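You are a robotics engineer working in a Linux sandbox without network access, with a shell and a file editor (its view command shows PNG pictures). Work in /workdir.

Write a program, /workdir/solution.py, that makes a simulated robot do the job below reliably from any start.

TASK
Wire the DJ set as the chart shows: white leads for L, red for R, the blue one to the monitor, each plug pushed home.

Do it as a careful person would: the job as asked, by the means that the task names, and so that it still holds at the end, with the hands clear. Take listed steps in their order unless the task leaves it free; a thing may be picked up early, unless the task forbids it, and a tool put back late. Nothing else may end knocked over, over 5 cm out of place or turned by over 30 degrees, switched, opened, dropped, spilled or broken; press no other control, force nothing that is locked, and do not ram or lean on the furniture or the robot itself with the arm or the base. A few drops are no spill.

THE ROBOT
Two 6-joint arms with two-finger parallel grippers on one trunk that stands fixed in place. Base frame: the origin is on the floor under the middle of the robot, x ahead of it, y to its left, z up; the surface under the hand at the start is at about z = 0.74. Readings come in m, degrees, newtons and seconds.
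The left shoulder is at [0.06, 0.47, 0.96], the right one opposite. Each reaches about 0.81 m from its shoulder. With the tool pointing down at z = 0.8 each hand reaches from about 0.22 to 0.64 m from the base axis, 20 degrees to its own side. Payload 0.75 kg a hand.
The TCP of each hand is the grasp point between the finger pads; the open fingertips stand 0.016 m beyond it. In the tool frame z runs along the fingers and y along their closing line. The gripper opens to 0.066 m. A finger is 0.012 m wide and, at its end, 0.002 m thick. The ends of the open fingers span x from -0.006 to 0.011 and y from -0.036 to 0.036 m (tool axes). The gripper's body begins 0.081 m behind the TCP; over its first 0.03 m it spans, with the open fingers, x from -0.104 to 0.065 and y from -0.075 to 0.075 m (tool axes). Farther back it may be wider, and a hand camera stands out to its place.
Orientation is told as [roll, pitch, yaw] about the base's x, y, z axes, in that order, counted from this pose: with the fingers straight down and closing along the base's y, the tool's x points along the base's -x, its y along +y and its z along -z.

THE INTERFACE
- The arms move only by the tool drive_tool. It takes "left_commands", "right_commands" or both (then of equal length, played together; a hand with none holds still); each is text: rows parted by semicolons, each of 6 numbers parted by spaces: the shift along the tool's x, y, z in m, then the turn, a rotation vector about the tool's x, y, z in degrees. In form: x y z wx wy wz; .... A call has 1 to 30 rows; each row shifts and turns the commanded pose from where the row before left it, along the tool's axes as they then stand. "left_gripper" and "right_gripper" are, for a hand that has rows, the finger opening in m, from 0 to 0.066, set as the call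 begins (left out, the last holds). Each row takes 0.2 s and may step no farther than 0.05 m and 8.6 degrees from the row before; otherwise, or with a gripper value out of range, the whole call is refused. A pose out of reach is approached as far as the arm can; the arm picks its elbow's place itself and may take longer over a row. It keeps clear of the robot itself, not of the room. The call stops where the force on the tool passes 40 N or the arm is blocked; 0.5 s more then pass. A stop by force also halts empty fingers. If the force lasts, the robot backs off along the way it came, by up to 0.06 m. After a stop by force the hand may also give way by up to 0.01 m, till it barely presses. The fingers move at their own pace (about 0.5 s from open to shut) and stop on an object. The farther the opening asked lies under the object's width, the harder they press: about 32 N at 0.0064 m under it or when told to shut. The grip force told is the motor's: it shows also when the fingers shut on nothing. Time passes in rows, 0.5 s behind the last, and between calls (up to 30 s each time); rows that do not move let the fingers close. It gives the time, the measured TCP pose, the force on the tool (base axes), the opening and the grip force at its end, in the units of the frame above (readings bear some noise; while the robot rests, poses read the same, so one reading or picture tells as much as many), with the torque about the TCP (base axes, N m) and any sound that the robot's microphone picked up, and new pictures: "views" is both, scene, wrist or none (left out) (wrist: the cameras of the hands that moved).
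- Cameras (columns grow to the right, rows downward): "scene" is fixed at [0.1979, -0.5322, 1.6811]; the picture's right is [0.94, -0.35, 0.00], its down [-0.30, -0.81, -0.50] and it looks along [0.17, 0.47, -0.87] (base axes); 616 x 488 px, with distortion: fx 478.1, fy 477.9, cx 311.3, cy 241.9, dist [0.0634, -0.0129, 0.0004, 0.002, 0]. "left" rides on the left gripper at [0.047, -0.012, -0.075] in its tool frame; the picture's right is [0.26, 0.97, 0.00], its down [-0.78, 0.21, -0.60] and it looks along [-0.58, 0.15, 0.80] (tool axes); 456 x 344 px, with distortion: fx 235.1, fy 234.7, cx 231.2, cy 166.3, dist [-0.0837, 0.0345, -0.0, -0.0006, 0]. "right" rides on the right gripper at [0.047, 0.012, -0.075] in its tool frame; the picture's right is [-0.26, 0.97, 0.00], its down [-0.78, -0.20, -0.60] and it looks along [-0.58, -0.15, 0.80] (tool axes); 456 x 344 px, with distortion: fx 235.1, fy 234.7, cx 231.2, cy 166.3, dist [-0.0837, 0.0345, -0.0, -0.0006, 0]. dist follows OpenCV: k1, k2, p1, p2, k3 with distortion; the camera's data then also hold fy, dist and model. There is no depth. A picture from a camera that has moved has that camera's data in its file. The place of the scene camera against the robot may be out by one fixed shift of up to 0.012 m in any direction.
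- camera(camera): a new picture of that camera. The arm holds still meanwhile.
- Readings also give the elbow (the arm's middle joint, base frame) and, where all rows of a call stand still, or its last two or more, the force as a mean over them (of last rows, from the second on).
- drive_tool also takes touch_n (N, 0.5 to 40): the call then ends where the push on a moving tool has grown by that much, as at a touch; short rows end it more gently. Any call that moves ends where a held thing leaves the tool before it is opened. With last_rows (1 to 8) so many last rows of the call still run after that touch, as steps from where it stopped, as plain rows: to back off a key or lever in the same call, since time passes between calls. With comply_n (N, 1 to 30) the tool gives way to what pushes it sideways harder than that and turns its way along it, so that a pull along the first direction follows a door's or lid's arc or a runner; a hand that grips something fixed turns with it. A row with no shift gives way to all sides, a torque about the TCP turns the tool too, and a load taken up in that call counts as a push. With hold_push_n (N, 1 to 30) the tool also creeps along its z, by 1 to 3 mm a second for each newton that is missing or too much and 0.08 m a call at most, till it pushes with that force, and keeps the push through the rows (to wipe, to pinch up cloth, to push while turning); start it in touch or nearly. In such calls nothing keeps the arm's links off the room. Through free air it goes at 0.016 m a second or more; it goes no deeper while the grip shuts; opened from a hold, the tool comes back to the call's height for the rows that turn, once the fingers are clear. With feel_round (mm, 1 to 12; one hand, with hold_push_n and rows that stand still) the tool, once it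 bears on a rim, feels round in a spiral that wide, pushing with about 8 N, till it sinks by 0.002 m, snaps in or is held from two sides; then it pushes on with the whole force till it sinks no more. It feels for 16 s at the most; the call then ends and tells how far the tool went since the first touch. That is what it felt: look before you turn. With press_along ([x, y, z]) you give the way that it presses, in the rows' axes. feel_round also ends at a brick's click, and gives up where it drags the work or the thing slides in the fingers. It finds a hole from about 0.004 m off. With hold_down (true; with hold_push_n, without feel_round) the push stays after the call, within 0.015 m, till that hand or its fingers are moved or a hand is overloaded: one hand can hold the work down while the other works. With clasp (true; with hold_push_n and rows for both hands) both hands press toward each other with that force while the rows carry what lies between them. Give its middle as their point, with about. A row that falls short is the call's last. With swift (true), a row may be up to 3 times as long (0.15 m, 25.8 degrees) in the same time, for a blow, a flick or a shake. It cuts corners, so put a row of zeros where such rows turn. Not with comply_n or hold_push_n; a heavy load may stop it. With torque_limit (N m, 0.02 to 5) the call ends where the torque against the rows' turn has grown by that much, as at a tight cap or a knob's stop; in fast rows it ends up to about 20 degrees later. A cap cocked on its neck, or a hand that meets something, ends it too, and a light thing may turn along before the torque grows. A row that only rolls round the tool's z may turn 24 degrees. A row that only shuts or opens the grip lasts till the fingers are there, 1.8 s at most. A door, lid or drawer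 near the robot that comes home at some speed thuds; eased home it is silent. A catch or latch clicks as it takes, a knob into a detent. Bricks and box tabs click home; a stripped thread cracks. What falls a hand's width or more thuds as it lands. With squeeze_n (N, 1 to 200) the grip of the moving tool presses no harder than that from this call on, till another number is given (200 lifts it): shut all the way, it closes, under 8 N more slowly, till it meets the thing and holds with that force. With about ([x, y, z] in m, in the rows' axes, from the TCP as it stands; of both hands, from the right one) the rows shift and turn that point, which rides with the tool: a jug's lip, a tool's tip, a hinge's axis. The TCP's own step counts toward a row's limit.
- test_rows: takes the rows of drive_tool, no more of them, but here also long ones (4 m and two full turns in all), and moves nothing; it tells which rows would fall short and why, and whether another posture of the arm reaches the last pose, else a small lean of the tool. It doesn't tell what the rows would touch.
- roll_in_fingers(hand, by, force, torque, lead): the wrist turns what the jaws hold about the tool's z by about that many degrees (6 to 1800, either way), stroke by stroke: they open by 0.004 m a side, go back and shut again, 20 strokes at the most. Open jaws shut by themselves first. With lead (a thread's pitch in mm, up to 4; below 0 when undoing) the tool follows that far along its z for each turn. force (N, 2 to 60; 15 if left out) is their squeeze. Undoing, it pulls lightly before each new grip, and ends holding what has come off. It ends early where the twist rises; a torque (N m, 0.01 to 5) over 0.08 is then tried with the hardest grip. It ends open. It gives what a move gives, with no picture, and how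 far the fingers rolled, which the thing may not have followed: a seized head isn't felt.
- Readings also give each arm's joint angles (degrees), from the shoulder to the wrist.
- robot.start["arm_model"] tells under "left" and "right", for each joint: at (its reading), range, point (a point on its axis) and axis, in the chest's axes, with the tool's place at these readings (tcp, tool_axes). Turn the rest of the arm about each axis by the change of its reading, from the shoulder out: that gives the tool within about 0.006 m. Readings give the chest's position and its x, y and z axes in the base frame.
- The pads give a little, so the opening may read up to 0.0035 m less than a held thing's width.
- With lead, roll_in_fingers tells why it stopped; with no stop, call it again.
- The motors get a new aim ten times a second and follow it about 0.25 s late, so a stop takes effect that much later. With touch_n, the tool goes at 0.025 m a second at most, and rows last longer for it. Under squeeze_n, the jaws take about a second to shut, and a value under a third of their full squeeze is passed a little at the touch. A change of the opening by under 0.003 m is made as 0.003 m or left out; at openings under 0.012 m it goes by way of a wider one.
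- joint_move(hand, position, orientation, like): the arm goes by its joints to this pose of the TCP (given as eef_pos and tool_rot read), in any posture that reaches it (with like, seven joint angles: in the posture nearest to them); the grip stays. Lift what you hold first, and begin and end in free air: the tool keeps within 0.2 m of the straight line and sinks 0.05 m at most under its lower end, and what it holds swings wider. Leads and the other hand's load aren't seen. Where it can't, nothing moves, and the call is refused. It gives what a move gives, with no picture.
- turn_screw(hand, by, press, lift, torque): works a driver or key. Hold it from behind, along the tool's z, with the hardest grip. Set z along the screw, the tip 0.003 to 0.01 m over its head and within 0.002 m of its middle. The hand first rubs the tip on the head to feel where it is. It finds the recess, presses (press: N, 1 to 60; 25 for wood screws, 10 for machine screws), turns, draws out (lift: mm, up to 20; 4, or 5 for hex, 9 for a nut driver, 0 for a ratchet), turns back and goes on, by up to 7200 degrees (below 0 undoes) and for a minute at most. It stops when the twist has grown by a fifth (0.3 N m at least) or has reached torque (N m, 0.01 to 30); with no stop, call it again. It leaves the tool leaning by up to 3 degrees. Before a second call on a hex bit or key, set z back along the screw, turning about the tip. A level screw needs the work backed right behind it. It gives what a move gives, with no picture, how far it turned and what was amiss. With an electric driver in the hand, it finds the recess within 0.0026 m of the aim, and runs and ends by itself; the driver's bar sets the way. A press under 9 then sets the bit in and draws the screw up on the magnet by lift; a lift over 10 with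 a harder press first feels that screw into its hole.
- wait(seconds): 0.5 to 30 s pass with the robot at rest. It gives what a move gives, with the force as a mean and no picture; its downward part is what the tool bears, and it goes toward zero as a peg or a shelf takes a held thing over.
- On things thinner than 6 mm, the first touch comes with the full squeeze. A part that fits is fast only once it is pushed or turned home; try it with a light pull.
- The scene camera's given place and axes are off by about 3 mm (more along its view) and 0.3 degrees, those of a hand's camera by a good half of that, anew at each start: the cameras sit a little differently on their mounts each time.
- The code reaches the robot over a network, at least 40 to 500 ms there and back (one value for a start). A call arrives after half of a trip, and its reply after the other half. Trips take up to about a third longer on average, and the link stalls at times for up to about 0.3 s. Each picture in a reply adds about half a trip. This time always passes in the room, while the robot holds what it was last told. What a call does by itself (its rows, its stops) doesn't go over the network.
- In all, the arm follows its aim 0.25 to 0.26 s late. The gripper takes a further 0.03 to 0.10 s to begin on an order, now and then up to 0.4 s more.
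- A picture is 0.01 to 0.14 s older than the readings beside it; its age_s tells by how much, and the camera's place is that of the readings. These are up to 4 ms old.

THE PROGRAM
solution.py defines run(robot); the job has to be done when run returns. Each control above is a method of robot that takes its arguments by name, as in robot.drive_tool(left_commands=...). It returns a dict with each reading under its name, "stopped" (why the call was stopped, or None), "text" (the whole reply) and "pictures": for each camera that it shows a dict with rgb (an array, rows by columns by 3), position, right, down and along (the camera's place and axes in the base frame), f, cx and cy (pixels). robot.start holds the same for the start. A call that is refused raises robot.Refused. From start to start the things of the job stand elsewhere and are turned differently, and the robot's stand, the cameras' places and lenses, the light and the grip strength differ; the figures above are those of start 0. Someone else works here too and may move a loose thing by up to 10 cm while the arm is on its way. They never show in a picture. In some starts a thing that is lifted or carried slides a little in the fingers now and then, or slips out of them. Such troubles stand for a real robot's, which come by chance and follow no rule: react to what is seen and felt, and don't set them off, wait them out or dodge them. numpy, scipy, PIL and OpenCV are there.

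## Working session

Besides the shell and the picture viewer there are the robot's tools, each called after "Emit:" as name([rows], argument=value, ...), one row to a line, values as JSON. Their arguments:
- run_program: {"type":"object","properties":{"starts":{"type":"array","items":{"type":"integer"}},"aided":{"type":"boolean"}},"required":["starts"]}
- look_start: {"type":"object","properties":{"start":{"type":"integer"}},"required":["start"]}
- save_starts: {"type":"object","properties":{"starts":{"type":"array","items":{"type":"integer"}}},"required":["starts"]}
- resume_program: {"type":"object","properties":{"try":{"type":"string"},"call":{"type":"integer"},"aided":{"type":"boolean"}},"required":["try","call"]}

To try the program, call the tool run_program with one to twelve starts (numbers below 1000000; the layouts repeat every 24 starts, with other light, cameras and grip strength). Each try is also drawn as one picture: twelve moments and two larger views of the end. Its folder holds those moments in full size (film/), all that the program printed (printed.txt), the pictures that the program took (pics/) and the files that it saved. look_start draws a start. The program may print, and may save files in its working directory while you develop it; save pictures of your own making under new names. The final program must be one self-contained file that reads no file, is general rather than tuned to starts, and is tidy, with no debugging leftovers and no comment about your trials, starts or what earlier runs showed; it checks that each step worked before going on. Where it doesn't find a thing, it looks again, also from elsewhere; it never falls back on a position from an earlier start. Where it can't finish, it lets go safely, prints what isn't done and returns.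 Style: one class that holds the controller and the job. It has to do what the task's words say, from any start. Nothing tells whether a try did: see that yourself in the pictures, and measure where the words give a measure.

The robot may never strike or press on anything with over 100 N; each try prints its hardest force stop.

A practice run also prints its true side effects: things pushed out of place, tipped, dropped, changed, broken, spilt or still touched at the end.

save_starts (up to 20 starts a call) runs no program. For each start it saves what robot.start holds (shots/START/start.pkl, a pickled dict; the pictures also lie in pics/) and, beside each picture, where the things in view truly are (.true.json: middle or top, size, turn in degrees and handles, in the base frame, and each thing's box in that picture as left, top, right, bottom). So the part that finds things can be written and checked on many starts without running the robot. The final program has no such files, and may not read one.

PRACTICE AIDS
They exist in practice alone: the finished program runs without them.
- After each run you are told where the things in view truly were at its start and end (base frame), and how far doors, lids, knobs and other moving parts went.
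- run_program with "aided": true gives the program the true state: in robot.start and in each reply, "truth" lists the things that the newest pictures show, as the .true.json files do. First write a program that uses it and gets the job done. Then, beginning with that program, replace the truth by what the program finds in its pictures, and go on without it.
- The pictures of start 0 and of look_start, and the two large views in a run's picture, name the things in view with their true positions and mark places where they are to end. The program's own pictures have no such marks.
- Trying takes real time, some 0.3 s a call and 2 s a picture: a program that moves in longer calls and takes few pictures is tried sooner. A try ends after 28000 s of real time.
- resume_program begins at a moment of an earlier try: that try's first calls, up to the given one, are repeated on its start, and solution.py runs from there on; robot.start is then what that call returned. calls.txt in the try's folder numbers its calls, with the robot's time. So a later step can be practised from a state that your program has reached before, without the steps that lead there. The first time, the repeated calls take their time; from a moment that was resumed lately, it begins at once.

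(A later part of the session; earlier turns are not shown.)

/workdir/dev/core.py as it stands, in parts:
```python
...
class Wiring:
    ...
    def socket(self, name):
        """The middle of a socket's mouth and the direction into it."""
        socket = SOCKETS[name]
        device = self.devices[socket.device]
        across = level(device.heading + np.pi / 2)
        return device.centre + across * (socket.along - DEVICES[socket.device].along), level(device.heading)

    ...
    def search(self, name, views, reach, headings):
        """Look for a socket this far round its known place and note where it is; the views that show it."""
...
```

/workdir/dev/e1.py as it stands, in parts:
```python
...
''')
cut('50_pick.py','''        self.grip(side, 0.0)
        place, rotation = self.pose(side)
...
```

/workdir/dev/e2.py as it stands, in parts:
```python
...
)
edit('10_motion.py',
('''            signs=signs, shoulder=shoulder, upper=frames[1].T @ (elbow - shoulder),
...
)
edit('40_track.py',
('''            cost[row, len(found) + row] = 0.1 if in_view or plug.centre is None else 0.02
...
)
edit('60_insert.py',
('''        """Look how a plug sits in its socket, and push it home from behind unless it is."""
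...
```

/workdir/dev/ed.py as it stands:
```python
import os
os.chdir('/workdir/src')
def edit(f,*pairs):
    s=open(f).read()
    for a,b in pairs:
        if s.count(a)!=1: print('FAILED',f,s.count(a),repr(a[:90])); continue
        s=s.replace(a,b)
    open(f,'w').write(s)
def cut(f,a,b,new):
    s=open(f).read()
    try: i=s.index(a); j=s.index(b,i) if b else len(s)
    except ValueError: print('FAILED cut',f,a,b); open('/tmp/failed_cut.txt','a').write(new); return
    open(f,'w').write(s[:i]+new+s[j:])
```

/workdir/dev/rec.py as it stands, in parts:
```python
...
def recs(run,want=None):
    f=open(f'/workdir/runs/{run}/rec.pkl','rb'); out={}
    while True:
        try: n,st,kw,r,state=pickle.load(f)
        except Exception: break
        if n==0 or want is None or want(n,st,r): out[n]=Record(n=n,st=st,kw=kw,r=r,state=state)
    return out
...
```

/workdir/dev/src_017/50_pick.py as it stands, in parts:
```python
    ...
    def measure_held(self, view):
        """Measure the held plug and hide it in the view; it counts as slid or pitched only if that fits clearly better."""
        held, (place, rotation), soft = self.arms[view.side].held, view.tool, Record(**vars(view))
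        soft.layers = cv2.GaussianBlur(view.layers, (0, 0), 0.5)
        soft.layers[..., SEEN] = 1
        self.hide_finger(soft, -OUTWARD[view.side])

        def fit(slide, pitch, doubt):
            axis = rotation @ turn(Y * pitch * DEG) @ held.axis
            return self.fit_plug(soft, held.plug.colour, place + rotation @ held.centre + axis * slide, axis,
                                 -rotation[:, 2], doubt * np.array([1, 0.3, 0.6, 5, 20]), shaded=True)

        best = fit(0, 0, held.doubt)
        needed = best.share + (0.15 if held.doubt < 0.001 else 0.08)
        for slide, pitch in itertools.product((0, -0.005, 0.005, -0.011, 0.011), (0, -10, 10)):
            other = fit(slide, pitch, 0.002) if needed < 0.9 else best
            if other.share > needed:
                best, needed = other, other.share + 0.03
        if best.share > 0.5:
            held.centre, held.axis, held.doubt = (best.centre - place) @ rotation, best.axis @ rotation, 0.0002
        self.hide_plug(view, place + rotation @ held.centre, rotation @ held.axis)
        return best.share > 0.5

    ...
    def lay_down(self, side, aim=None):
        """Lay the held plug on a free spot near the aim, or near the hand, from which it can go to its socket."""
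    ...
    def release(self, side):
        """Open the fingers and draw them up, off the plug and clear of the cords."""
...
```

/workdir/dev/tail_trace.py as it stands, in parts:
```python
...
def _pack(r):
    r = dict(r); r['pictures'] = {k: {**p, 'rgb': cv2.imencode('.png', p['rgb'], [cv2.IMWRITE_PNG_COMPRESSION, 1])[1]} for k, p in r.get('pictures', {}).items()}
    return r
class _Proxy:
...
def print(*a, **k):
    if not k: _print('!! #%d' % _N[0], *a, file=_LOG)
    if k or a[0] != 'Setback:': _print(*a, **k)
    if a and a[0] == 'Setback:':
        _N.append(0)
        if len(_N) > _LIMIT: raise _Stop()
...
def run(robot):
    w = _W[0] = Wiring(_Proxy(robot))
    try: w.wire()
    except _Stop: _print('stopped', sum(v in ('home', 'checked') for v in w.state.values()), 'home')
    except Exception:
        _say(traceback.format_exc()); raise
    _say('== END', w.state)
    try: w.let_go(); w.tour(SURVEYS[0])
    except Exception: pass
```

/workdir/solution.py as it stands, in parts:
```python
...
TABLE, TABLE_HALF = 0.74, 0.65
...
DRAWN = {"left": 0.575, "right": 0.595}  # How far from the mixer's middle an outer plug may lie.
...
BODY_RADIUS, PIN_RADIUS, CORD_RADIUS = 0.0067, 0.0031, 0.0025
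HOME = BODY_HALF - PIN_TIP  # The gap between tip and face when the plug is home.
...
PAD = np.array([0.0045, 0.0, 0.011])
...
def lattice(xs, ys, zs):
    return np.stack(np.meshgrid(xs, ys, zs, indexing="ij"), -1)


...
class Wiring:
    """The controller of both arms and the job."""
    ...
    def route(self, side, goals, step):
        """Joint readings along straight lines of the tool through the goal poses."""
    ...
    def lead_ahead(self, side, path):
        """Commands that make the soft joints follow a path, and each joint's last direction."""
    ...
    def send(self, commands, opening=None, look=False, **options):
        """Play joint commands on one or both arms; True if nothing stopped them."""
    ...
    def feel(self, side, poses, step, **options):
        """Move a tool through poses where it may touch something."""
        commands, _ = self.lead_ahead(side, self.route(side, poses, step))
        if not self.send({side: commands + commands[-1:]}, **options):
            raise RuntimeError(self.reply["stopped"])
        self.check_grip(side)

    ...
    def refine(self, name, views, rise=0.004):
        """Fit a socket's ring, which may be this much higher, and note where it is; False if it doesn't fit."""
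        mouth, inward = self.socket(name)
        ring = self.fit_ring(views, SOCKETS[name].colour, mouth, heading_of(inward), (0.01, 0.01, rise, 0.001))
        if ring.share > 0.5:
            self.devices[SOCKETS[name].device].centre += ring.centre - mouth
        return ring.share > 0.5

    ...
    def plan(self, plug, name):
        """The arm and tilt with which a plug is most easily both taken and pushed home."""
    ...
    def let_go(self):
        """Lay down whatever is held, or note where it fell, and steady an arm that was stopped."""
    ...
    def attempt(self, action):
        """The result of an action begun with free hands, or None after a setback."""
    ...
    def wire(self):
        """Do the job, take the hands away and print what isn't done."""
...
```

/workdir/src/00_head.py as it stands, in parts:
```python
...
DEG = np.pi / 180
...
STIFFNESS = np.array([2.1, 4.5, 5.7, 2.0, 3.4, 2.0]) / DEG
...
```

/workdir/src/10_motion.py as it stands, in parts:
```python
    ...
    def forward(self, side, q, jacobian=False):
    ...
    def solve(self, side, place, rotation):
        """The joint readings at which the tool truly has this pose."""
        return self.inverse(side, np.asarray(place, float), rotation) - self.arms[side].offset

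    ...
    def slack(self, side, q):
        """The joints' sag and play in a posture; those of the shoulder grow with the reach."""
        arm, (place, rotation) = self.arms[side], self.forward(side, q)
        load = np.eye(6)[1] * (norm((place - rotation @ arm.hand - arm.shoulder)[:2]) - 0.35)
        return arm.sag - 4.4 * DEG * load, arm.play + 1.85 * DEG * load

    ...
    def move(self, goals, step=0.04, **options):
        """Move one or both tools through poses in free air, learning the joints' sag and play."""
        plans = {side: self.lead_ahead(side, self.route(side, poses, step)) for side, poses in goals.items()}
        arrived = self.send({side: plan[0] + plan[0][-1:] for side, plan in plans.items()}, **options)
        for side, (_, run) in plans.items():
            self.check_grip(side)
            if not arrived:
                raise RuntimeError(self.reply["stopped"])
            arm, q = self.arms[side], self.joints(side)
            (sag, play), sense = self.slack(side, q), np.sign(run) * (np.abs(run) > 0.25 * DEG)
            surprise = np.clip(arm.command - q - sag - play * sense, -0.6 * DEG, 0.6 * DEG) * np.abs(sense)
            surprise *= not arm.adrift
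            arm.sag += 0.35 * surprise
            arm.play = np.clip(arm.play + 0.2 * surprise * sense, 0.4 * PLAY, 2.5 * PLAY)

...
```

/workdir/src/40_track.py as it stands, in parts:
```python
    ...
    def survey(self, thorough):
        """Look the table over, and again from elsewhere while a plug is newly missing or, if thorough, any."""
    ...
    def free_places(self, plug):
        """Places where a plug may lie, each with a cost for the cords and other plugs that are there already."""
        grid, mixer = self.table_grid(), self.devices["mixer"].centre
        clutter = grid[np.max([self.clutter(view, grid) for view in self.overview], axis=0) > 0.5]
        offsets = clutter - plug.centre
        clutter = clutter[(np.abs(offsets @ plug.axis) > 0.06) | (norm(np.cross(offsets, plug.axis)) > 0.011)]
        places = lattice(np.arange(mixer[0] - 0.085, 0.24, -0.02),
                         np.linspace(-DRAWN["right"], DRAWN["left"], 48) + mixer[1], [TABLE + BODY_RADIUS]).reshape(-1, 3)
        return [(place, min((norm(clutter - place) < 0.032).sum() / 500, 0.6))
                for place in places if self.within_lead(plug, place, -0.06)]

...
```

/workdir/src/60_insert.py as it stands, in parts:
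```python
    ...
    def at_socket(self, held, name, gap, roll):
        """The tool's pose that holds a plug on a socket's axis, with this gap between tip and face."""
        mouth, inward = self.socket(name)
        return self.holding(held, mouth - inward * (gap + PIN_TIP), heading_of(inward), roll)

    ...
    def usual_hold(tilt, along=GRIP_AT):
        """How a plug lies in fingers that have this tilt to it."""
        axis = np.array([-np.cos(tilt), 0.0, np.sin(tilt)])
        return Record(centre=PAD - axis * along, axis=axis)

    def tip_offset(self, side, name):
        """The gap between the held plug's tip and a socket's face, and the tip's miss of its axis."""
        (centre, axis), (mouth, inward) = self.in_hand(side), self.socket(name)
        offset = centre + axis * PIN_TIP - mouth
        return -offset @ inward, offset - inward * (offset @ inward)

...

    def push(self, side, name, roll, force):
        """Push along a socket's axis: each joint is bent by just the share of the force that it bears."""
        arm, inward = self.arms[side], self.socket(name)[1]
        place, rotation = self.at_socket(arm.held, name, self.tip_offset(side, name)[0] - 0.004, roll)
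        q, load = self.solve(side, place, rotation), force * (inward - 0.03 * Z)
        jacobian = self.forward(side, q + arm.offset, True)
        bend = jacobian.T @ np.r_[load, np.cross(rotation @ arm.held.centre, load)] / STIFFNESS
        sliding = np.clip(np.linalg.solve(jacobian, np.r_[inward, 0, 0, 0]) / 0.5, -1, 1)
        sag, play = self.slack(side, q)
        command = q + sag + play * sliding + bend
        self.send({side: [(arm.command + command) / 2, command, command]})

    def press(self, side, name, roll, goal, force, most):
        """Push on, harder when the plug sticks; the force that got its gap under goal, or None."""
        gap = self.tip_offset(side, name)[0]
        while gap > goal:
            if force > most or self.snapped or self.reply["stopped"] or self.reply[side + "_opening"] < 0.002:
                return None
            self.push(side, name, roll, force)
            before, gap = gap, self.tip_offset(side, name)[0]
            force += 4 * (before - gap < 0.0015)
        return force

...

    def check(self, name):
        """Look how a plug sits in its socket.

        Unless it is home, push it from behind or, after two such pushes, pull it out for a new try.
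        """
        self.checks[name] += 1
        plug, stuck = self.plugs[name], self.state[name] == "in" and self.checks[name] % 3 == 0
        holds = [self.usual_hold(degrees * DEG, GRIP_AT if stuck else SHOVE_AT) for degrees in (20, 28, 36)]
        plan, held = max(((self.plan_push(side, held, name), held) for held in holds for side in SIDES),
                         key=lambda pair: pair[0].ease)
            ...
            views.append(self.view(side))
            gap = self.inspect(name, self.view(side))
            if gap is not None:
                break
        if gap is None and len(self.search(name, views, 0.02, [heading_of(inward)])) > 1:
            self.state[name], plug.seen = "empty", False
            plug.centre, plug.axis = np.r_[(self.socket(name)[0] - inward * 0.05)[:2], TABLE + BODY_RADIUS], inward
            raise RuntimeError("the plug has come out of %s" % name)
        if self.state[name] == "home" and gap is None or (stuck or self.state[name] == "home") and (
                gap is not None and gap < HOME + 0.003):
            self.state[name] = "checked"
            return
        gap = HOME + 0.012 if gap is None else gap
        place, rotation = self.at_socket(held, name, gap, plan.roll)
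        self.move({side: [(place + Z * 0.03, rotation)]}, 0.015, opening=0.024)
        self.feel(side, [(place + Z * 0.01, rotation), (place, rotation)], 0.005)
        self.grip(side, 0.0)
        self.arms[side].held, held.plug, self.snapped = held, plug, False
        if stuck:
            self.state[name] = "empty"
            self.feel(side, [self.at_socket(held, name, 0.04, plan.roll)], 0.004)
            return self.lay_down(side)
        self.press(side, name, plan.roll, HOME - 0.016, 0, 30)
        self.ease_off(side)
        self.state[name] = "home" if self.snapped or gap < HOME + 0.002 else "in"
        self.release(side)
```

```bash
cd /workdir/dev; cat > e3.py <<'E'
from ed import *
edit('60_insert.py',
('''        if self.state[name] == "home" and gap is None or (stuck or self.state[name] == "home") and (
                gap is not None and gap < HOME + 0.003):
''','''        if (not stuck if gap is None else gap < HOME + 0.003) and (stuck or self.state[name] == "home"):
'''),
('''            self.state[name] = "empty"
            self.feel(side, [self.at_socket(held, name, 0.04, plan.roll)], 0.004)
            return self.lay_down(side)
''','''            return self.pull_out(side, name, plan.roll)
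'''),
('''        return Record(centre=PAD - axis * along, axis=axis)
''','''        return Record(centre=PAD - axis * along, axis=axis, doubt=0.001)
'''),
('''    def check(self, name):
''','''    def pull_out(self, side, name, roll):
        """Draw the gripped plug out of its socket and lay it down, or let go of it if it stays in."""
        poses = [self.at_socket(self.arms[side].held, name, 0.015, roll)]
        commands, _ = self.lead_ahead(side, self.route(side, poses, 0.004))
        self.send({side: commands + commands[-1:]}, look=True)
        view = self.view(side)
        if self.measure_held(view) and self.tip_offset(side, name)[0] > 0.005 and self.refine(name, [view]):
            self.state[name] = "empty"
            self.lay_down(side)
        else:
            self.release(side)

    def check(self, name):
'''),
)
edit('40_track.py',
('''        places = lattice(np.arange(mixer[0] - 0.085, 0.24, -0.02),
                         np.linspace(-DRAWN["right"], DRAWN["left"], 48) + mixer[1], [TABLE + BODY_RADIUS]).reshape(-1, 3)
''','''        along = np.linspace(-DRAWN["right"], DRAWN["left"], 48) + mixer[1]
        places = lattice(np.arange(mixer[0] - 0.085, 0.24, -0.02), along, [TABLE + BODY_RADIUS]).reshape(-1, 3)
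'''))
edit('50_pick.py',
('''"""Measure the held plug and hide it in the view; it counts as slid or pitched only if that fits clearly better."""''',
 '''"""Measure the held plug and hide it in the view; it counts as shifted only if that fits clearly better."""'''))
E
python3 e3.py
cat > resume.py <<'E'
# resume.py RUN n [steps]: solution.py that goes on from call n of a recorded run
from rec import *
import sys,base64,zlib,subprocess
run,n=sys.argv[1],int(sys.argv[2]); steps=int(sys.argv[3]) if len(sys.argv)>3 else 120
R=recs(run,lambda k,st,r: k in (n,n+1))
def plain(o):
    if isinstance(o,Record): return ('R',{k:plain(v) for k,v in vars(o).items()})
    if isinstance(o,dict): return {k:plain(v) for k,v in o.items()}
    if isinstance(o,np.ndarray): return ('A',o.tolist())
    if isinstance(o,np.generic): return o.item()
    if isinstance(o,tuple): return ('T',[plain(v) for v in o])
    return o
s0={k:v for k,v in R[0].r.items() if k not in('truth','text')}; s0['pictures']={h:{k:v for k,v in p.items() if k!='rgb'} for h,p in s0['pictures'].items()}
blob=base64.b64encode(zlib.compress(repr((plain(s0),plain(R[n+1].state))).encode())).decode()
t=open('tail_trace.py').read().replace("    w = _W[0] = Wiring(_Proxy(robot))\n    try: w.wire()\n",f'''    import base64, zlib
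    def back(o):
        if isinstance(o, tuple): return Record(**back(o[1])) if o[0] == 'R' else np.array(o[1]) if o[0] == 'A' else tuple(back(v) for v in o[1])
        return {{k: back(v) for k, v in o.items()}} if isinstance(o, dict) else o
    s0, st = map(back, eval(zlib.decompress(base64.b64decode({blob!r}))))
    for p in s0['pictures'].values(): p['rgb'] = np.zeros((2, 2, 3), np.uint8)
    w = _W[0] = Wiring(_Proxy(Record(start=s0, Refused=robot.Refused)))
    w.robot._r = robot; w.reply = robot.start
    for key in ('arms', 'plugs'):
        for k, v in st.pop(key).items(): vars(getattr(w, key)[k]).update(vars(v))
    vars(w).update(st)
    try:
        w.let_go(); w.survey(False)
        for _ in range({steps}):
            if w.attempt(w.step) is False: break
''')
open('tail_resume.py','w').write(t); subprocess.run(['python3','build.py','tail_resume.py'])
E
python3 build.py tail_trace.py; python3 lint.py; grep -n "^#\|INSPECT" ../runs/017_start7/log.txt | sed -n '/^[0-9]*:#340/,/^[0-9]*:#365/p' | cut -c1-150; sed -n 350,356p ../runs/017_start7/calls.txt | cut -c1-200
```

```text
undefined self.* set() unused methods set()
unused globals set()
long [] 1701
751:#340 t905.2 push_home>push l[496.3  71.4 795.2] F[-33   4   5] o12.6   
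753:#341 t906.5 push_home>push l[497.   71.3 795.1] F[-36   7   2] o12.6   
755:#342 t907.6 push_home>ease_off l[497.   72.3 795.3] F[-6  5  4] o12.6 PIC  
758:#343 t914.8 release>grip l[495.2  71.4 794.8] F[-1 -2  0] o20.8   
759:#344 t917.5 release>move l[475.2  71.5 899.2] F[ 1  0 -3] o25.6   
762:#345 t919.0 check>travel>move l[466.1  73.5 839.9] F[ 0 -2  2] o49.6 PIC  
763:== INSPECT MAIN L in gap -19.9
764:#346 t920.8 check>move l[470.   73.3 828.1] F[-6  6  2] o23.5   
765:#347 t923.1 check>feel l[468.2  72.7 798.4] F[-3  2  4] o23.5   
766:#348 t924.8 check>grip l[467.4  72.8 796.6] F[0 0 6] o6.1   
767:#349 t926.1 check>push l[467.5  72.6 796.7] F[-11  10   5] o6.1   
769:#350 t927.4 check>push l[467.6  72.5 796.6] F[-15   9   4] o6.1   
771:#351 t928.6 check>push l[467.7  72.4 796.5] F[-18   7   6] o6.1   
773:#352 t929.9 check>push l[467.8  72.4 796.5] F[-19   3   6] o6.1   
775:#353 t931.2 check>push l[467.9  72.3 796.4] F[-26   7   4] o6.1   
777:#354 t932.5 check>push l[468.   72.2 796.2] F[-32   6   4] o6.1   
779:#355 t933.8 check>push l[468.3  72.  796.1] F[-34   7   4] o6.1   
781:#356 t935.1 check>push l[468.5  71.9 796.1] F[-36   6   4] o6.1   
783:#357 t936.2 check>ease_off l[468.3  72.5 796.4] F[-4  4  3] o6.1   
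784:#358 t938.5 check>release>grip l[468.4  72.2 796.4] F[ 2 -2  0] o26.0   
785:#359 t941.2 check>release>move l[445.2  72.4 895.6] F[ 0  0 -3] o26.0   
786:#360 t942.7 check>travel>move l[464.8  75.  834.5] F[ 2 -2  2] o50.2 PIC  
787:== INSPECT MAIN L in gap -19.3
788:#361 t944.4 check>move l[468.6  72.4 826.2] F[-5  6  0] o24.1   
789:#362 t946.5 check>feel l[468.7  73.4 798.1] F[1 0 4] o24.1   
790:#363 t948.2 check>grip l[469.   72.8 797.5] F[ 0 -1 10] o6.3   
791:#364 t949.5 check>push l[469.   72.6 797.7] F[-9 10  4] o6.3   
793:#365 t950.8 check>push l[469.2  72.5 797.6] F[-14  10   4] o6.3   
350 927.4 s drive_tool
351 928.6 s drive_tool
352 929.9 s drive_tool
353 931.2 s drive_tool
354 932.5 s drive_tool
355 933.8 s drive_tool
356 935.1 s drive_tool
```

```bash
cd /workdir/dev; grep "^#\|INSPECT" ../runs/017_start7/log.txt | sed -n '/^#370/,/^#376/p' | cut -c1-120; python3 resume.py 017_start7 374 3; ls -la ../solution.py
```

```text
#370 t957.2 check>push l[469.7  71.9 797. ] F[-30   2   6] o6.3   
#371 t958.5 check>push l[470.   71.8 796.9] F[-30   2   6] o6.5   
#372 t959.5 check>ease_off l[469.7  72.5 797.3] F[-3  6 -1] o6.5   
#373 t961.9 check>release>grip l[469.9  72.1 797.3] F[ 2 -2  1] o25.4   
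#374 t964.5 check>release>move l[445.1  73.7 897.6] F[ 0  1 -4] o25.6   
#375 t966.1 check>travel>move l[461.6  70.3 838.2] F[ 1 -2  2] o49.6 PIC  
== INSPECT MAIN L in gap -19.5
#376 t967.8 check>move l[468.8  72.5 827.3] F[-6  6  1] o23.5   
-rw-r--r-- 1 agent agent 108825 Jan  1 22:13 ../solution.py
```

Emit:
resume_program(try="017_start7", call=374, aided=true)

```text
start 7: the program ran to its end; ended at 1079 s after 53 calls; force stops 0; side effects: none; picture: runs/018_start7/film.png
truly, at the start (base frame, m): white lead middle [0.471, 0.09, 0.743]; white plug middle [0.474, 0.374, 0.747], turned 4.0 degrees; white plug middle [0.468, -0.194, 0.747], turned 4.0 degrees; red lead middle [0.412, 0.156, 0.744]; red plug middle [0.409, 0.44, 0.747], turned -179.0 degrees; red plug middle [0.407, -0.128, 0.747], turned -4.0 degrees; white lead middle [0.411, -0.028, 0.743]; white plug middle [0.383, 0.248, 0.747], turned 88.0 degrees; white plug middle [0.391, -0.305, 0.747], turned -17.0 degrees; red lead middle [0.358, 0.135, 0.744]; red plug middle [0.378, 0.419, 0.747], turned -3.0 degrees; red plug middle [0.312, -0.144, 0.747], turned 175.0 degrees; blue lead middle [0.335, 0.029, 0.744]; blue plug middle [0.296, 0.308, 0.747], turned -129.0 degrees; blue plug middle [0.352, -0.252, 0.747], turned 177.0 degrees; white lead middle [0.295, 0.13, 0.743]
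truly, at the end (base frame, m): white lead middle [0.439, -0.158, 0.751]; white plug middle [0.517, 0.071, 0.785], turned 90.0 degrees; white plug middle [0.426, -0.442, 0.747], turned -5.0 degrees; red lead middle [0.361, -0.216, 0.743]; red plug middle [0.311, 0.058, 0.747], turned 16.0 degrees; red plug middle [0.382, -0.493, 0.747], turned 2.0 degrees; white lead middle [0.358, 0.376, 0.751]; white plug middle [0.517, 0.205, 0.785], turned -94.0 degrees; red lead middle [0.348, 0.291, 0.753]; red plug middle [0.396, 0.532, 0.747], turned -34.0 degrees; red plug middle [0.518, 0.16, 0.785], turned 92.0 degrees; blue lead middle [0.405, 0.158, 0.767]; blue plug middle [0.518, 0.115, 0.785], turned 90.0 degrees; white lead middle [0.321, -0.142, 0.751]; white plug middle [0.517, -0.02, 0.785], turned -88.0 degrees; white plug middle [0.304, -0.393, 0.747], turned -167.0 degrees
```

```bash
cd /workdir/dev; grep -v "^  NOTE\|^  ring\|tip gap\|err " ../runs/018_start7/log.txt | cut -c1-130 | head -75
```

```text
#1 t968.2 survey>tour>move l[235.3 530.  998.6] F[ 2  0 -2] o65.5 r[ 236.1  -82.7 1001.7] F[-4 -6 -2] o65.9 PIC  
#2 t970.7 survey>tour>move l[ 238.9  326.9 1000.3] F[-4  3 -1] o65.5 r[ 240.2 -238.   999.4] F[4 3 1] o65.9 PIC  
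#3 t973.0 survey>tour>move l[243.8 123.  997.8] F[-4  6 -2] o65.5 r[ 241.  -388.3 1002. ] F[5 2 0] o65.9 PIC  
#4 t978.7 check>travel>move l[466.9  73.  839. ] F[-5  6  0] o49.6 PIC  
== INSPECT MAIN L in gap -19.3
#5 t980.5 check>move l[470.6  72.4 828.2] F[-4  5  1] o23.5   
#6 t982.8 check>feel l[470.8  73.  799.2] F[ 1 -1  3] o23.5   
#7 t984.3 check>grip l[470.1  73.6 797.2] F[-1  2  4] o6.7   
#8 t985.6 check>push l[470.4  73.4 797.2] F[-10   8   4] o6.7   
#9 t986.9 check>push l[470.5  73.2 797.2] F[-15   9   6] o6.7   
#10 t988.2 check>push l[470.6  73.1 797.1] F[-19   8   6] o6.7   
#11 t989.4 check>push l[470.6  73.1 797.1] F[-22   6   2] o6.7   
#12 t990.7 check>push l[470.9  72.9 797.1] F[-25   4   3] o6.7   
#13 t992.0 check>push l[471.   72.8 797.1] F[-31   9   5] o6.7   
#14 t993.3 check>push l[471.2  72.7 797. ] F[-33   6   5] o6.7   
#15 t994.6 check>push l[471.4  72.4 797. ] F[-32   2   4] o6.7   
#16 t995.7 check>ease_off l[471.1  73.1 797.3] F[-2  1  0] o6.7   
#17 t997.2 check>release>grip l[471.   73.  797.6] F[-1  0 -1] o25.6   
#18 t999.9 check>release>move l[445.8  74.1 894.9] F[-1  0 -4] o25.8   
#19 t1001.4 check>travel>move l[463.7  71.7 837.5] F[ 1 -1  2] o49.8 PIC  
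== INSPECT MAIN L in gap -19.5
#20 t1002.8 check>move l[467.9  73.3 827.9] F[-6  6  1] o23.7   
#21 t1005.0 check>feel l[469.7  74.2 798.2] F[-1  1  4] o23.7   
#22 t1006.5 check>grip l[468.9  74.  796.4] F[-2  2  5] o6.3   
#23 t1007.8 check>push l[469.1  73.1 796.2] F[-12  11   3] o6.3   
#24 t1009.1 check>push l[469.2  72.9 796.1] F[-15   8   5] o6.3   
#25 t1010.4 check>push l[469.3  72.8 796.1] F[-22   9   4] o6.3   
#26 t1011.7 check>push l[469.4  72.7 796. ] F[-21   1   8] o6.3   
#27 t1012.9 check>push l[469.6  72.7 795.9] F[-25   2   8] o6.3   
#28 t1014.2 check>push l[469.9  72.7 795.7] F[-28   2   6] o6.3   
#29 t1015.5 check>push l[470.   72.5 795.7] F[-34   8   4] o6.3   
#30 t1016.8 check>push l[474.8  73.5 797.3] F[-27   0   1] o6.5   
#31 t1018.1 check>push l[480.5  73.3 797.6] F[-30   5  -1] o6.5  HEARD snap 
#32 t1019.2 check>ease_off l[480.3  73.8 797.5] F[-1  0  0] o6.5   
#33 t1020.6 check>release>grip l[480.5  73.7 797.8] F[-1  2  0] o25.2   
#34 t1023.3 check>release>move l[457.1  74.3 897.8] F[ 0  1 -4] o25.6   
== NEXT #34 bR:265,-482,-90 draw missing
#35 t1026.9 draw_out>take>pick>travel>move l[ 235.6  531.7 1000.1] F[ 1  0 -3] o25.6   
#36 t1030.9 draw_out>take>pick>travel>move r[ 267.8 -460.4  822.1] F[1 0 4] o39.9 PIC  
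  spot [-5. 26.] False
#37 t1032.7 draw_out>take>pick>move r[ 267.  -479.7  783.6] F[2 0 4] o26.0 PIC  
#38 t1034.9 draw_out>take>pick>feel r[ 266.3 -480.4  756.8] F[ 0  0 10] o25.6   
#39 t1036.4 draw_out>take>pick>grip r[ 266.3 -480.6  756.5] F[0 1 6] o12.6   
#40 t1038.2 draw_out>take>pick>lift>move r[ 271.5 -479.5  809.7] F[ 0  0 -6] o12.6 PIC  
  held True [ 0.3 -0.6 10. ] tilt -0.3 yaw -0.0 tip [-47.   -0.6   9.8] share 0.96
#41 t1041.3 draw_out>lay_down>travel>move r[ 262.7 -525.4  777. ] F[2 1 3] o12.6   
#42 t1043.0 draw_out>lay_down>feel r[ 260.8 -524.7  757.5] F[-2  0  4] o12.6   
#43 t1044.5 draw_out>lay_down>release>grip r[ 258.6 -525.3  757.7] F[-7  0 23] o23.5   
#44 t1047.2 draw_out>lay_down>release>move r[ 277.9 -498.8  857.3] F[-1  0 -4] o25.6   
== LAID bR:261,-527,-90? mate 2R:249,20,91?
#45 t1051.5 draw_out>survey>tour>move l[235.2 532.1 999.9] F[0 1 1] o65.5 r[ 237.1  -83.8 1001.5] F[-4 -7 -2] o65.5 PIC  
#46 t1054.0 draw_out>survey>tour>move l[239.3 328.  998.7] F[-4  4 -2] o65.5 r[ 238.9 -235.7 1001.1] F[4 4 2] o65.5 PIC  
#47 t1056.3 draw_out>survey>tour>move l[240.9 119.6 999.1] F[-4  6 -2] o65.5 r[ 238.6 -387.6  999.7] F[4 2 1] o65.5 PIC  
#48 t1062.2 draw_out>survey>look_at>travel>move l[204.7 138.6 972.1] F[ 1 -1  2] o65.5 PIC  
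#49 t1067.4 draw_out>survey>look_at>travel>move l[234.4 531.6 999.9] F[-5 -2 -2] o65.5   
#50 t1069.3 draw_out>survey>look_at>travel>move r[ 271.8 -528.9  970.4] F[-5  2 -1] o65.5 PIC  
== END {'MONITOR IN': 'empty', 'DECK A OUT L': 'empty', 'DECK A OUT R': 'empty', 'CH 1 L': 'home', 'CH 1 R': 'home', 'BOOTH': 'hom
#51 t1074.1 tour>move l[ 236.2  532.5 1000.7] F[-4 -1 -2] o65.5 r[ 237.7  -83.4 1001.1] F[-4 -6 -3] o65.5 PIC  
#52 t1076.7 tour>move l[239.5 328.8 999.5] F[-4  3 -2] o65.5 r[ 237.3 -236.4 1002.8] F[4 4 1] o65.5 PIC  
#53 t1079.2 tour>move l[ 240.7  120.5 1000.1] F[-3  6 -2] o65.5 r[ 239.3 -387.4 1001.1] F[4 3 1] o65.5 PIC  
```

```bash
cd /workdir/dev; cat > t25.py <<'E'
import sys,re,glob,collections
import numpy as np
tot=collections.Counter(); show=[]
for d in sorted(glob.glob(f'/workdir/runs/{sys.argv[1]}*')):
    seq=[];n0=0;F=None
    for l in open(d+'/log.txt'):
        if l.startswith('#'): last=l
        if l.startswith('  tip gap') and 'force' in l and 'push_home' in last:
            g=float(l.split()[2]); f=int(float(l.split()[-1])); m=re.search(r'miss \[(.*?)\]',l)[1].split(); F=re.search(r'F\[(.*?)\]',last)[1].split()
            if not seq: n0=last.split()[0]
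            seq.append((f,g,'snap' in last,F,m))
        if l.startswith('== RESULT'):
            if seq:
                tot[(max(s[0] for s in seq),'in' if ' in device' in l else 'home')]+=1
                if ' in device' in l: print(d[-7:],n0,l[10:24],' '.join('%d:%.1f(%s,%s)'%(s[0],s[1],*s[3][1:]) for s in seq),'miss',seq[-1][4])
                stall=[(s[0],s[1]) for a,s in zip(seq,seq[1:]) if a[1]-s[1]<1.0 and s[1]>-26.5]
                if stall: show.append(max(stall))
            seq=[]
print(sorted(tot.items()))
h=collections.defaultdict(list)
for f,g in show: h[int(round(g))].append(f)
for g in sorted(h): print(g,sorted(h[g]))
E
python3 t25.py 017
```

```text
start11 #172 CH 1 L in devi 4:-19.2(5,2) 4:-19.6(6,2) 8:-19.9(0,3) 12:-21.2(0,3) 16:-22.0(2,2) 20:-24.2(-1,2) 20:-27.8(0,0) 20:-32.9(0,0) 20:-33.3(5,2) miss ['0.', '-2.1', '0.7']
start18 #536 DECK B OUT L i 4:-16.9(-7,2) 8:-18.6(-3,1) 8:-18.8(-9,3) 12:-18.9(-8,3) 16:-21.0(-3,2) 16:-21.4(-7,2) 20:-23.6(2,2) 20:-24.1(-2,1) 24:-28.1(-5,0) 24:-32.5(-4,0) 24:-36.4(-4,0) miss ['-0.1', '-1.2', '-0.9']
start18 #599 DECK B OUT R i 4:-18.7(-11,6) 8:-19.0(-8,8) 12:-20.8(-2,5) 12:-20.9(-8,5) 16:-21.1(-4,6) 20:-25.0(-3,2) 20:-30.3(0,-1) 20:-35.8(-2,-2) miss ['-0.1', '-1.', '-1.2']
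_start6 #201 CH 2 L in devi 4:-15.6(-14,5) 4:-15.7(-13,6) 8:-15.9(-7,5) 12:-17.0(-1,5) 16:-18.5(-10,4) 16:-18.9(-11,5) 20:-19.3(-11,7) 24:-19.7(-4,5) 28:-20.3(5,5) miss ['0.', '0.5', '-1.8']
_start7 #219 CH 1 R in devi 4:-16.3(4,2) 4:-16.8(8,7) 8:-16.9(7,7) 12:-17.1(4,5) 16:-18.9(3,4) 16:-21.4(4,4) 16:-24.0(4,3) 16:-26.3(5,4) 16:-28.3(4,4) 16:-29.9(4,3) 16:-30.9(4,4) 20:-36.3(2,1) miss ['0.', '0.3', '-1.1']
_start7 #333 MAIN L in devi 4:-16.7(10,4) 8:-17.8(4,3) 12:-19.4(9,2) 12:-19.7(9,4) 16:-20.4(9,4) 20:-20.5(8,4) 24:-20.6(7,3) 28:-20.9(4,5) 32:-21.6(7,2) miss ['0.', '-0.5', '-2.']
_start8 #161 CH 2 L in devi 4:-15.6(-9,3) 8:-18.5(-5,-1) 8:-21.3(-2,0) 8:-21.8(-7,2) 12:-23.1(-5,0) 16:-23.6(-3,1) 20:-27.3(4,-3) 20:-31.6(-3,-3) 20:-35.0(-2,-2) miss ['0.', '-0.9', '-1.7']
_start8 #333 BOOTH in devic 4:-18.4(13,7) 8:-18.9(13,6) 12:-19.9(8,6) 16:-23.8(4,2) 16:-25.4(13,7) 16:-25.4(14,8) 20:-25.1(5,4) miss ['-0.', '0.3', '-1.5']
[((4, 'home'), 1), ((8, 'home'), 11), ((12, 'home'), 36), ((16, 'home'), 61), ((20, 'home'), 31), ((20, 'in'), 5), ((24, 'home'), 6), ((24, 'in'), 1), ((28, 'home'), 2), ((28, 'in'), 1), ((32, 'in'), 1)]
-25 [4, 20, 20]
-24 [8, 16, 16, 16, 20, 24]
-23 [12, 12, 16]
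-22 [4, 8, 8, 12, 12, 12, 12, 12, 12, 12, 16, 16, 16, 16, 20, 32]
-21 [4, 4, 8, 8, 8, 8, 8, 12, 12, 12, 12, 12, 12, 12, 12, 12, 12, 12, 16, 16, 16, 16, 16]
-20 [4, 4, 4, 4, 4, 8, 8, 8, 8, 8, 8, 8, 8, 8, 8, 8, 8, 12, 12, 12, 12, 12, 12, 12, 12, 12, 12, 12, 12, 16, 16, 16, 16, 16, 16, 16, 16, 16, 20, 20, 20, 28]
-19 [4, 4, 4, 4, 4, 4, 4, 8, 8, 8, 8, 8, 8, 8, 12, 12, 12, 12, 16]
-18 [4, 8, 8, 8, 8, 12, 12, 12, 12, 12, 20]
-17 [4, 8, 8, 12]
```

```bash
cd /workdir/dev; cat > e4.py <<'E'
from ed import *
cut('60_insert.py','    def push(self, side, name, roll, force):','    def press(','''    def push(self, side, name, roll, force):
        """Push along a socket's axis: each joint is bent by just the share of the force that it bears.

        A hard push also rocks the plug, which frees a pin that is wedged.
        """
        arm, inward = self.arms[side], self.socket(name)[1]
        place, rotation = self.at_socket(arm.held, name, self.tip_offset(side, name)[0] - 0.004, roll)
        q, across = self.solve(side, place, rotation), np.cross(Z, inward)
        rocking = [Z, Z, across, across, -Z, -Z, -across, -across] * (force >= 24)
        loads = force * (inward - 0.03 * Z) + 7 * np.reshape(rocking + [0 * Z] * 2, (-1, 3))
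        jacobian = self.forward(side, q + arm.offset, True)
        bends = np.hstack([loads, np.cross(rotation @ arm.held.centre, loads)]) @ jacobian / STIFFNESS
        sliding = np.clip(np.linalg.solve(jacobian, np.r_[inward, 0, 0, 0]) / 0.5, -1, 1)
        sag, play = self.slack(side, q)
        commands = q + sag + play * sliding + bends
        self.send({side: [(arm.command + commands[-1]) / 2, *commands]})

''')
E
python3 e4.py; grep "^#" ../runs/017_start6/log.txt | sed -n '/^#208/,/^#214/p' | cut -c1-120; sed -i 's/R\[n+1\].state/R[n].state if len(sys.argv)>4 else R[n+1].state/' resume.py; python3 resume.py 017_start7 344 1 same
```

```text
#208 t630.4 push_home>push r[486.3  -6.7 802.3] F[-31  -4   5] o12.5   
#209 t632.0 push_home>push r[486.9  -5.  802.6] F[2 5 5] o12.5   STOP stopped in row 3 (right hand): the force on the to
#210 t633.3 push_home>ease_off r[486.9  -5.4 803. ] F[ 3  6 -4] o12.5 PIC  
#211 t635.4 release>grip r[488.2  -4.8 808. ] F[ 3  4 -3] o25.5   
#212 t638.4 release>move r[467.1 -21.  925.7] F[ 5  8 -1] o25.5   
#213 t639.5 let_go>anchor r[465.8 -21.4 927.2] F[-5 -6 -1] o25.5   
#214 t641.2 check>travel>move r[453.8  -5.7 844.7] F[-4 -7  1] o49.7 PIC  
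```

Emit:
resume_program(try="017_start7", call=344, aided=true)

```text
start 7: the program crashed; ended at 962 s after 17 calls; force stops 0; side effects: set white0 lead a is still touched; set white0 lead is still touched; set blue4 lead is still touched; picture: runs/019_start7/film.png
truly, at the start (base frame, m): white lead middle [0.471, 0.09, 0.743]; white plug middle [0.474, 0.374, 0.747], turned 4.0 degrees; white plug middle [0.468, -0.194, 0.747], turned 4.0 degrees; red lead middle [0.412, 0.156, 0.744]; red plug middle [0.409, 0.44, 0.747], turned -179.0 degrees; red plug middle [0.407, -0.128, 0.747], turned -4.0 degrees; white lead middle [0.411, -0.028, 0.743]; white plug middle [0.383, 0.248, 0.747], turned 88.0 degrees; white plug middle [0.391, -0.305, 0.747], turned -17.0 degrees; red lead middle [0.358, 0.135, 0.744]; red plug middle [0.378, 0.419, 0.747], turned -3.0 degrees; red plug middle [0.312, -0.144, 0.747], turned 175.0 degrees; blue lead middle [0.335, 0.029, 0.744]; blue plug middle [0.296, 0.308, 0.747], turned -129.0 degrees; blue plug middle [0.352, -0.252, 0.747], turned 177.0 degrees; white lead middle [0.295, 0.13, 0.743]
truly, at the end (base frame, m): white lead middle [0.447, -0.153, 0.749]; white plug middle [0.507, 0.071, 0.784], turned 93.0 degrees; white plug middle [0.419, -0.433, 0.747], turned -15.0 degrees; red lead middle [0.361, -0.216, 0.743]; red plug middle [0.382, -0.493, 0.747], turned 2.0 degrees; white lead middle [0.358, 0.376, 0.751]; white plug middle [0.517, 0.206, 0.785], turned -94.0 degrees; red lead middle [0.347, 0.292, 0.753]; red plug middle [0.518, 0.16, 0.785], turned 92.0 degrees; blue lead middle [0.404, 0.167, 0.766]; blue plug middle [0.517, 0.115, 0.785], turned 90.0 degrees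; white lead middle [0.321, -0.142, 0.751]; white plug middle [0.517, -0.02, 0.785], turned -88.0 degrees; white plug middle [0.304, -0.393, 0.747], turned -167.0 degrees; red lead middle [0.246, -0.208, 0.743]; red plug middle [0.247, 0.073, 0.747], turned -4.0 degrees
Traceback (most recent call last):
  File "solution.py", line 1797, in run
    if w.attempt(w.step) is False: break
       ~~~~~~~~~^^^^^^^^
  File "solution.py", line 1686, in attempt
    return action()
  File "solution.py", line 1653, in step
    self.check((urgent or unsure)[0])
    ~~~~~~~~~~^^^^^^^^^^^^^^^^^^^^^^^
  File "solution.py", line 1507, in check
    self.press(side, name, plan.roll, HOME - 0.016, 0, 30)
    ~~~~~~~~~~^^^^^^^^^^^^^^^^^^^^^^^^^^^^^^^^^^^^^^^^^^^^
  File "solution.py", line 1367, in press
    self.push(side, name, roll, force)
    ~~~~~~~~~^^^^^^^^^^^^^^^^^^^^^^^^^
  File "solution.py", line 1737, in g
    out = f(self, *a, **k)
  File "solution.py", line 1352, in push
    rocking = [Z, Z, across, across, -Z, -Z, -across, -across] * (force >= 24)
              ~~~~~~~~~~~~~~~~~~~~~~~~~~~~~~~~~~~~~~~~~~~~~~~~~^~~~~~~~~~~~~~~
TypeError: can't multiply sequence by non-int of type 'numpy.bool'
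```

```bash
cd /workdir/dev; grep -v "^  NOTE\|^  ring\|tip gap\|tour" ../runs/019_start7/log.txt | cut -c1-130 | head -40
```

```text
     err l [-27.    6.8  99.5] [-0.8 -1.1 -0.1] sag [-0.1 -0.9  0.2 -0.1 -0.6  0.4] play [0.1 1.  0.4 0.3 0.1 0.1]
     err l [-45.1 200.6 160.6] [-1.5 -3.  -1. ] sag [-0.1 -0.9  0.2 -0.1 -0.6  0.4] play [0.1 1.  0.4 0.3 0.1 0.1]
     err r [ 0.8 91.   0.1] [-0.7  0.8  1. ] sag [-0.2 -1.3  0.1  0.  -0.2 -0.2] play [0.4 1.2 0.7 0.3 0.3 0.4]
     err l [-0.8 -0.5  0.2] [ 0.6 -1.6 -0. ] sag [-0.1 -0.9  0.2 -0.1 -0.6  0.4] play [0.1 1.  0.4 0.3 0.1 0.1]
     err r [ 1.5 87.7  3.7] [-0.9  1.1  1.2] sag [-0.4 -1.5  0.3 -0.2 -0.  -0.5] play [0.4 1.3 0.8 0.4 0.4 0.5]
#4 t930.6 survey>look_at>travel>move r[ 236.9 -303.6 1004. ] F[3 4 1] o65.9   
     err r [-1.8 84.8  3.2] [-1.2  1.   1.3] sag [-0.6 -1.7  0.5 -0.4  0.2 -0.7] play [0.4 1.4 0.9 0.5 0.5 0.5]
#5 t931.5 survey>look_at>travel>anchor l[ 241.8  118.  1000.2] F[ 1 -1  3] o65.5   
#6 t934.4 survey>look_at>travel>move l[273.4 496.8 966.9] F[-5 -1  0] o65.5 PIC  
     err l [-0.5 -1.4 -4.6] [ 0.5 -0.   0.1] sag [-0.2 -1.  -0.  -0.  -0.4  0.2] play [0.2 0.9 0.5 0.2 0.2 0.2]
     err r [-17.9   8.7  10.4] [-6.   4.1 -2.2] sag [-0.6 -1.7  0.5 -0.4  0.2 -0.7] play [0.4 1.4 0.9 0.5 0.5 0.5]
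     err r [ 0.7 -7.1  9.2] [ 1.4 -0.7  0.5] sag [-0.6 -1.7  0.5 -0.4  0.2 -0.7] play [0.4 1.4 0.9 0.5 0.5 0.5]
     err r [ -0.6 -10.8   5.9] [ 0.5 -1.3  0.6] sag [-0.6 -1.7  0.5 -0.4  0.2 -0.7] play [0.4 1.4 0.9 0.5 0.5 0.5]
     err r [-6.2 -8.   3.4] [ 0.3 -0.1  0.9] sag [-0.6 -1.7  0.5 -0.4  0.2 -0.7] play [0.4 1.4 0.9 0.5 0.5 0.5]
#11 t952.0 let_go>anchor r[ 332.2 -430.7  984.1] F[4 0 0] o65.9   
#12 t953.6 check>travel>move r[ 236.4 -392.   998.9] F[5 2 2] o65.9   
     err r [-2.9 -4.  -1.6] [ 0.2  0.1 -0.3] sag [-0.4 -1.5  0.3 -0.4  0.2 -0.5] play [0.4 1.3 0.8 0.5 0.5 0.5]
#13 t956.0 check>travel>move l[463.2  75.5 837. ] F[ 1 -3  2] o49.6 PIC  
== INSPECT MAIN L in gap -19.9
#14 t957.3 check>move l[468.5  74.8 825.9] F[-5  5  0] o23.5   
#15 t959.4 check>feel l[469.4  73.5 798.7] F[ 1 -2  4] o23.5   
#16 t961.0 check>grip l[468.9  73.7 797.2] F[0 2 6] o6.3   
#17 t962.3 check>push l[469.   73.1 797.1] F[-12  13   5] o6.3   
Traceback (most recent call last):
  File "solution.py", line 1797, in run
    if w.attempt(w.step) is False: break
       ~~~~~~~~~^^^^^^^^
  File "solution.py", line 1686, in attempt
    return action()
  File "solution.py", line 1653, in step
    self.check((urgent or unsure)[0])
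    ~~~~~~~~~~^^^^^^^^^^^^^^^^^^^^^^^
  File "solution.py", line 1507, in check
    self.press(side, name, plan.roll, HOME - 0.016, 0, 30)
    ~~~~~~~~~~^^^^^^^^^^^^^^^^^^^^^^^^^^^^^^^^^^^^^^^^^^^^
  File "solution.py", line 1367, in press
    self.push(side, name, roll, force)
    ~~~~~~~~~^^^^^^^^^^^^^^^^^^^^^^^^^
  File "solution.py", line 1737, in g
    out = f(self, *a, **k)
```

```bash
cd /workdir/dev; cat > e4.py <<'E'
from ed import *
edit('60_insert.py',('''-across, -across] * (force >= 24)''','''-across, -across] if force >= 24 else []'''))
edit('10_motion.py',('''            surprise = np.clip(arm.command - q - sag - play * sense, -0.6 * DEG, 0.6 * DEG) * np.abs(sense)
            surprise *= not arm.adrift
''','''            surprise = arm.command - q - sag - play * sense
            if np.abs(surprise).max() > 5 * DEG:
                arm.command, arm.adrift = q, True
            surprise = np.clip(surprise, -0.6 * DEG, 0.6 * DEG) * np.abs(sense) * (not arm.adrift)
'''))
E
python3 e4.py; sed -i 's/plain(R\[n\].state if len(sys.argv)>4 else R\[n+1\].state)/plain({**R[n+1].state,"checks":R[n].state["checks"],"plugs":R[n].state["plugs"]})/' resume.py; grep -c '"checks"' resume.py; python3 resume.py 017_start7 344 1
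```

```text
1
```

Emit:
resume_program(try="017_start7", call=344, aided=true)

```text
start 7: the program ran to its end; ended at 965 s after 21 calls; force stops 1, the hardest at 46 N; side effects: none; picture: runs/020_start7/film.png
truly, at the start (base frame, m): white lead middle [0.471, 0.09, 0.743]; white plug middle [0.474, 0.374, 0.747], turned 4.0 degrees; white plug middle [0.468, -0.194, 0.747], turned 4.0 degrees; red lead middle [0.412, 0.156, 0.744]; red plug middle [0.409, 0.44, 0.747], turned -179.0 degrees; red plug middle [0.407, -0.128, 0.747], turned -4.0 degrees; white lead middle [0.411, -0.028, 0.743]; white plug middle [0.383, 0.248, 0.747], turned 88.0 degrees; white plug middle [0.391, -0.305, 0.747], turned -17.0 degrees; red lead middle [0.358, 0.135, 0.744]; red plug middle [0.378, 0.419, 0.747], turned -3.0 degrees; red plug middle [0.312, -0.144, 0.747], turned 175.0 degrees; blue lead middle [0.335, 0.029, 0.744]; blue plug middle [0.296, 0.308, 0.747], turned -129.0 degrees; blue plug middle [0.352, -0.252, 0.747], turned 177.0 degrees; white lead middle [0.295, 0.13, 0.743]
truly, at the end (base frame, m): white lead middle [0.448, -0.164, 0.751]; white plug middle [0.508, 0.07, 0.784], turned 93.0 degrees; white plug middle [0.42, -0.445, 0.747], turned -15.0 degrees; red lead middle [0.361, -0.216, 0.743]; red plug middle [0.311, 0.058, 0.747], turned 16.0 degrees; red plug middle [0.382, -0.493, 0.747], turned 2.0 degrees; white lead middle [0.358, 0.376, 0.751]; white plug middle [0.517, 0.205, 0.785], turned -94.0 degrees; red lead middle [0.348, 0.291, 0.753]; red plug middle [0.396, 0.532, 0.747], turned -34.0 degrees; red plug middle [0.518, 0.16, 0.785], turned 92.0 degrees; blue lead middle [0.406, 0.164, 0.768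]; blue plug middle [0.518, 0.115, 0.785], turned 90.0 degrees; white lead middle [0.321, -0.142, 0.751]; white plug middle [0.518, -0.02, 0.785], turned -88.0 degrees; white plug middle [0.304, -0.393, 0.747], turned -167.0 degrees
```

```bash
cd /workdir/dev; grep -v "^  NOTE\|^  ring\|tip gap\|tour" ../runs/020_start7/log.txt | cut -c1-130 | head -24; python3 resume.py 017_start7 344 1; sed -i 's/    vars(w).update(st)/    vars(w).update(st); w.checks["MAIN L"]=2/' ../solution.py
```

```text
     err l [-0.6  4.4  0.5] [ 0.7  0.1 -0.1] sag [-0.2 -0.9  0.1 -0.1 -0.4  0.1] play [0.3 1.1 0.5 0.3 0.4 0.3]
#4 t931.8 check>travel>move l[464.4  75.4 835.6] F[-5  6  1] o49.6 PIC  
== INSPECT MAIN L in gap -19.9
#5 t933.1 check>move l[469.6  72.7 826.3] F[-5  6  1] o23.5   
#6 t935.2 check>feel l[470.3  74.1 800. ] F[ 2 -2  3] o23.5   
#7 t936.7 check>grip l[469.8  73.8 799.5] F[-2  1  7] o5.7   
#8 t938.0 check>push l[470.1  72.3 799.6] F[-16  14   7] o5.7   
#9 t939.3 check>push l[470.2  72.2 799.4] F[-18   9  11] o5.7   
#10 t940.5 check>push l[470.4  72.1 799.4] F[-27  15   8] o5.7   
#11 t941.8 check>push l[470.5  72.  799.4] F[-24   6  10] o5.7   
#12 t943.1 check>push l[471.3  72.2 799.6] F[-31   6  13] o5.7   
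#13 t944.4 check>push l[472.   72.1 799.7] F[-34   9  11] o5.7   
#14 t945.8 check>push l[474.   71.6 803. ] F[-3  3  8] o3.8   STOP stopped in row 4 (left hand): the force on the tool passed its 
#15 t946.9 check>ease_off l[473.8  71.7 803.1] F[-3  1 -1] o3.6   
#16 t953.0 check>release>grip l[475.1  70.7 805.8] F[ 2 -2 -3] o26.5   
#17 t955.7 check>release>move l[452.   70.  920.2] F[ 0  0 -5] o26.5   
     err l [ 0.3 -1.5 14.5] [-1.3 -1.2 -0.2] sag [-0.2 -0.9 -0.1 -0.1 -0.1 -0.2] play [0.3 1.1 0.6 0.3 0.2 0.3]
== END {'MONITOR IN': 'empty', 'DECK A OUT L': 'empty', 'DECK A OUT R': 'empty', 'CH 1 L': 'home', 'CH 1 R': 'home', 'BOOTH': 'hom
#18 t956.6 let_go>anchor l[451.2  69.2 920.8] F[-3  3 -2] o26.5   
```

Emit:
resume_program(try="017_start7", call=344, aided=true)

```text
start 7: the program ran to its end; ended at 954 s after 13 calls; force stops 0; side effects: none; picture: runs/021_start7/film.png
truly, at the start (base frame, m): white lead middle [0.471, 0.09, 0.743]; white plug middle [0.474, 0.374, 0.747], turned 4.0 degrees; white plug middle [0.468, -0.194, 0.747], turned 4.0 degrees; red lead middle [0.412, 0.156, 0.744]; red plug middle [0.409, 0.44, 0.747], turned -179.0 degrees; red plug middle [0.407, -0.128, 0.747], turned -4.0 degrees; white lead middle [0.411, -0.028, 0.743]; white plug middle [0.383, 0.248, 0.747], turned 88.0 degrees; white plug middle [0.391, -0.305, 0.747], turned -17.0 degrees; red lead middle [0.358, 0.135, 0.744]; red plug middle [0.378, 0.419, 0.747], turned -3.0 degrees; red plug middle [0.312, -0.144, 0.747], turned 175.0 degrees; blue lead middle [0.335, 0.029, 0.744]; blue plug middle [0.296, 0.308, 0.747], turned -129.0 degrees; blue plug middle [0.352, -0.252, 0.747], turned 177.0 degrees; white lead middle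 [0.295, 0.13, 0.743]
truly, at the end (base frame, m): white lead middle [0.453, -0.161, 0.75]; white plug middle [0.507, 0.07, 0.784], turned 93.0 degrees; white plug middle [0.417, -0.437, 0.747], turned -23.0 degrees; red lead middle [0.361, -0.216, 0.743]; red plug middle [0.311, 0.058, 0.747], turned 16.0 degrees; red plug middle [0.382, -0.493, 0.747], turned 2.0 degrees; white lead middle [0.358, 0.376, 0.751]; white plug middle [0.517, 0.206, 0.785], turned -94.0 degrees; red lead middle [0.348, 0.292, 0.753]; red plug middle [0.396, 0.532, 0.747], turned -34.0 degrees; red plug middle [0.518, 0.16, 0.785], turned 92.0 degrees; blue lead middle [0.393, 0.16, 0.766]; blue plug middle [0.517, 0.115, 0.785], turned 90.0 degrees; white lead middle [0.321, -0.142, 0.751]; white plug middle [0.517, -0.02, 0.785], turned -88.0 degrees; white plug middle [0.304, -0.393, 0.747], turned -167.0 degrees
```

```bash
cd /workdir/dev; grep -v "^  NOTE\|tip gap\|tour" ../runs/021_start7/log.txt | cut -c1-130 | head -24
```

```text
     err l [-0.6  4.4  0.5] [ 0.7  0.1 -0.1] sag [-0.2 -0.9  0.1 -0.1 -0.4  0.1] play [0.3 1.1 0.5 0.3 0.4 0.3]
#4 t931.8 check>travel>move l[488.8  74.7 835.9] F[-5  6  1] o49.6 PIC  
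== INSPECT MAIN L in gap -19.0
#5 t933.1 check>move l[493.3  72.8 826.1] F[-6  6  1] o23.5   
#6 t935.2 check>feel l[495.6  71.6 807.3] F[-2  3 11] o23.3   
#7 t936.9 check>grip l[494.3  73.2 803.2] F[-5  5 14] o16.2   
#8 t939.5 check>pull_out l[466.9  71.8 806.8] F[11 -7  1] o8.2 PIC  
  held True [-6.1 -1.3 15.4] tilt 18.3 yaw 0.3 tip [-51.   -1.1  30.2] share 0.57
#9 t942.6 check>pull_out>release>grip l[467.7  70.4 807.4] F[ 2 -4  1] o26.2   
#10 t945.3 check>pull_out>release>move l[444.8  69.6 909.7] F[ 1  0 -3] o26.5   
== END {'MONITOR IN': 'empty', 'DECK A OUT L': 'empty', 'DECK A OUT R': 'empty', 'CH 1 L': 'home', 'CH 1 R': 'home', 'BOOTH': 'hom
```

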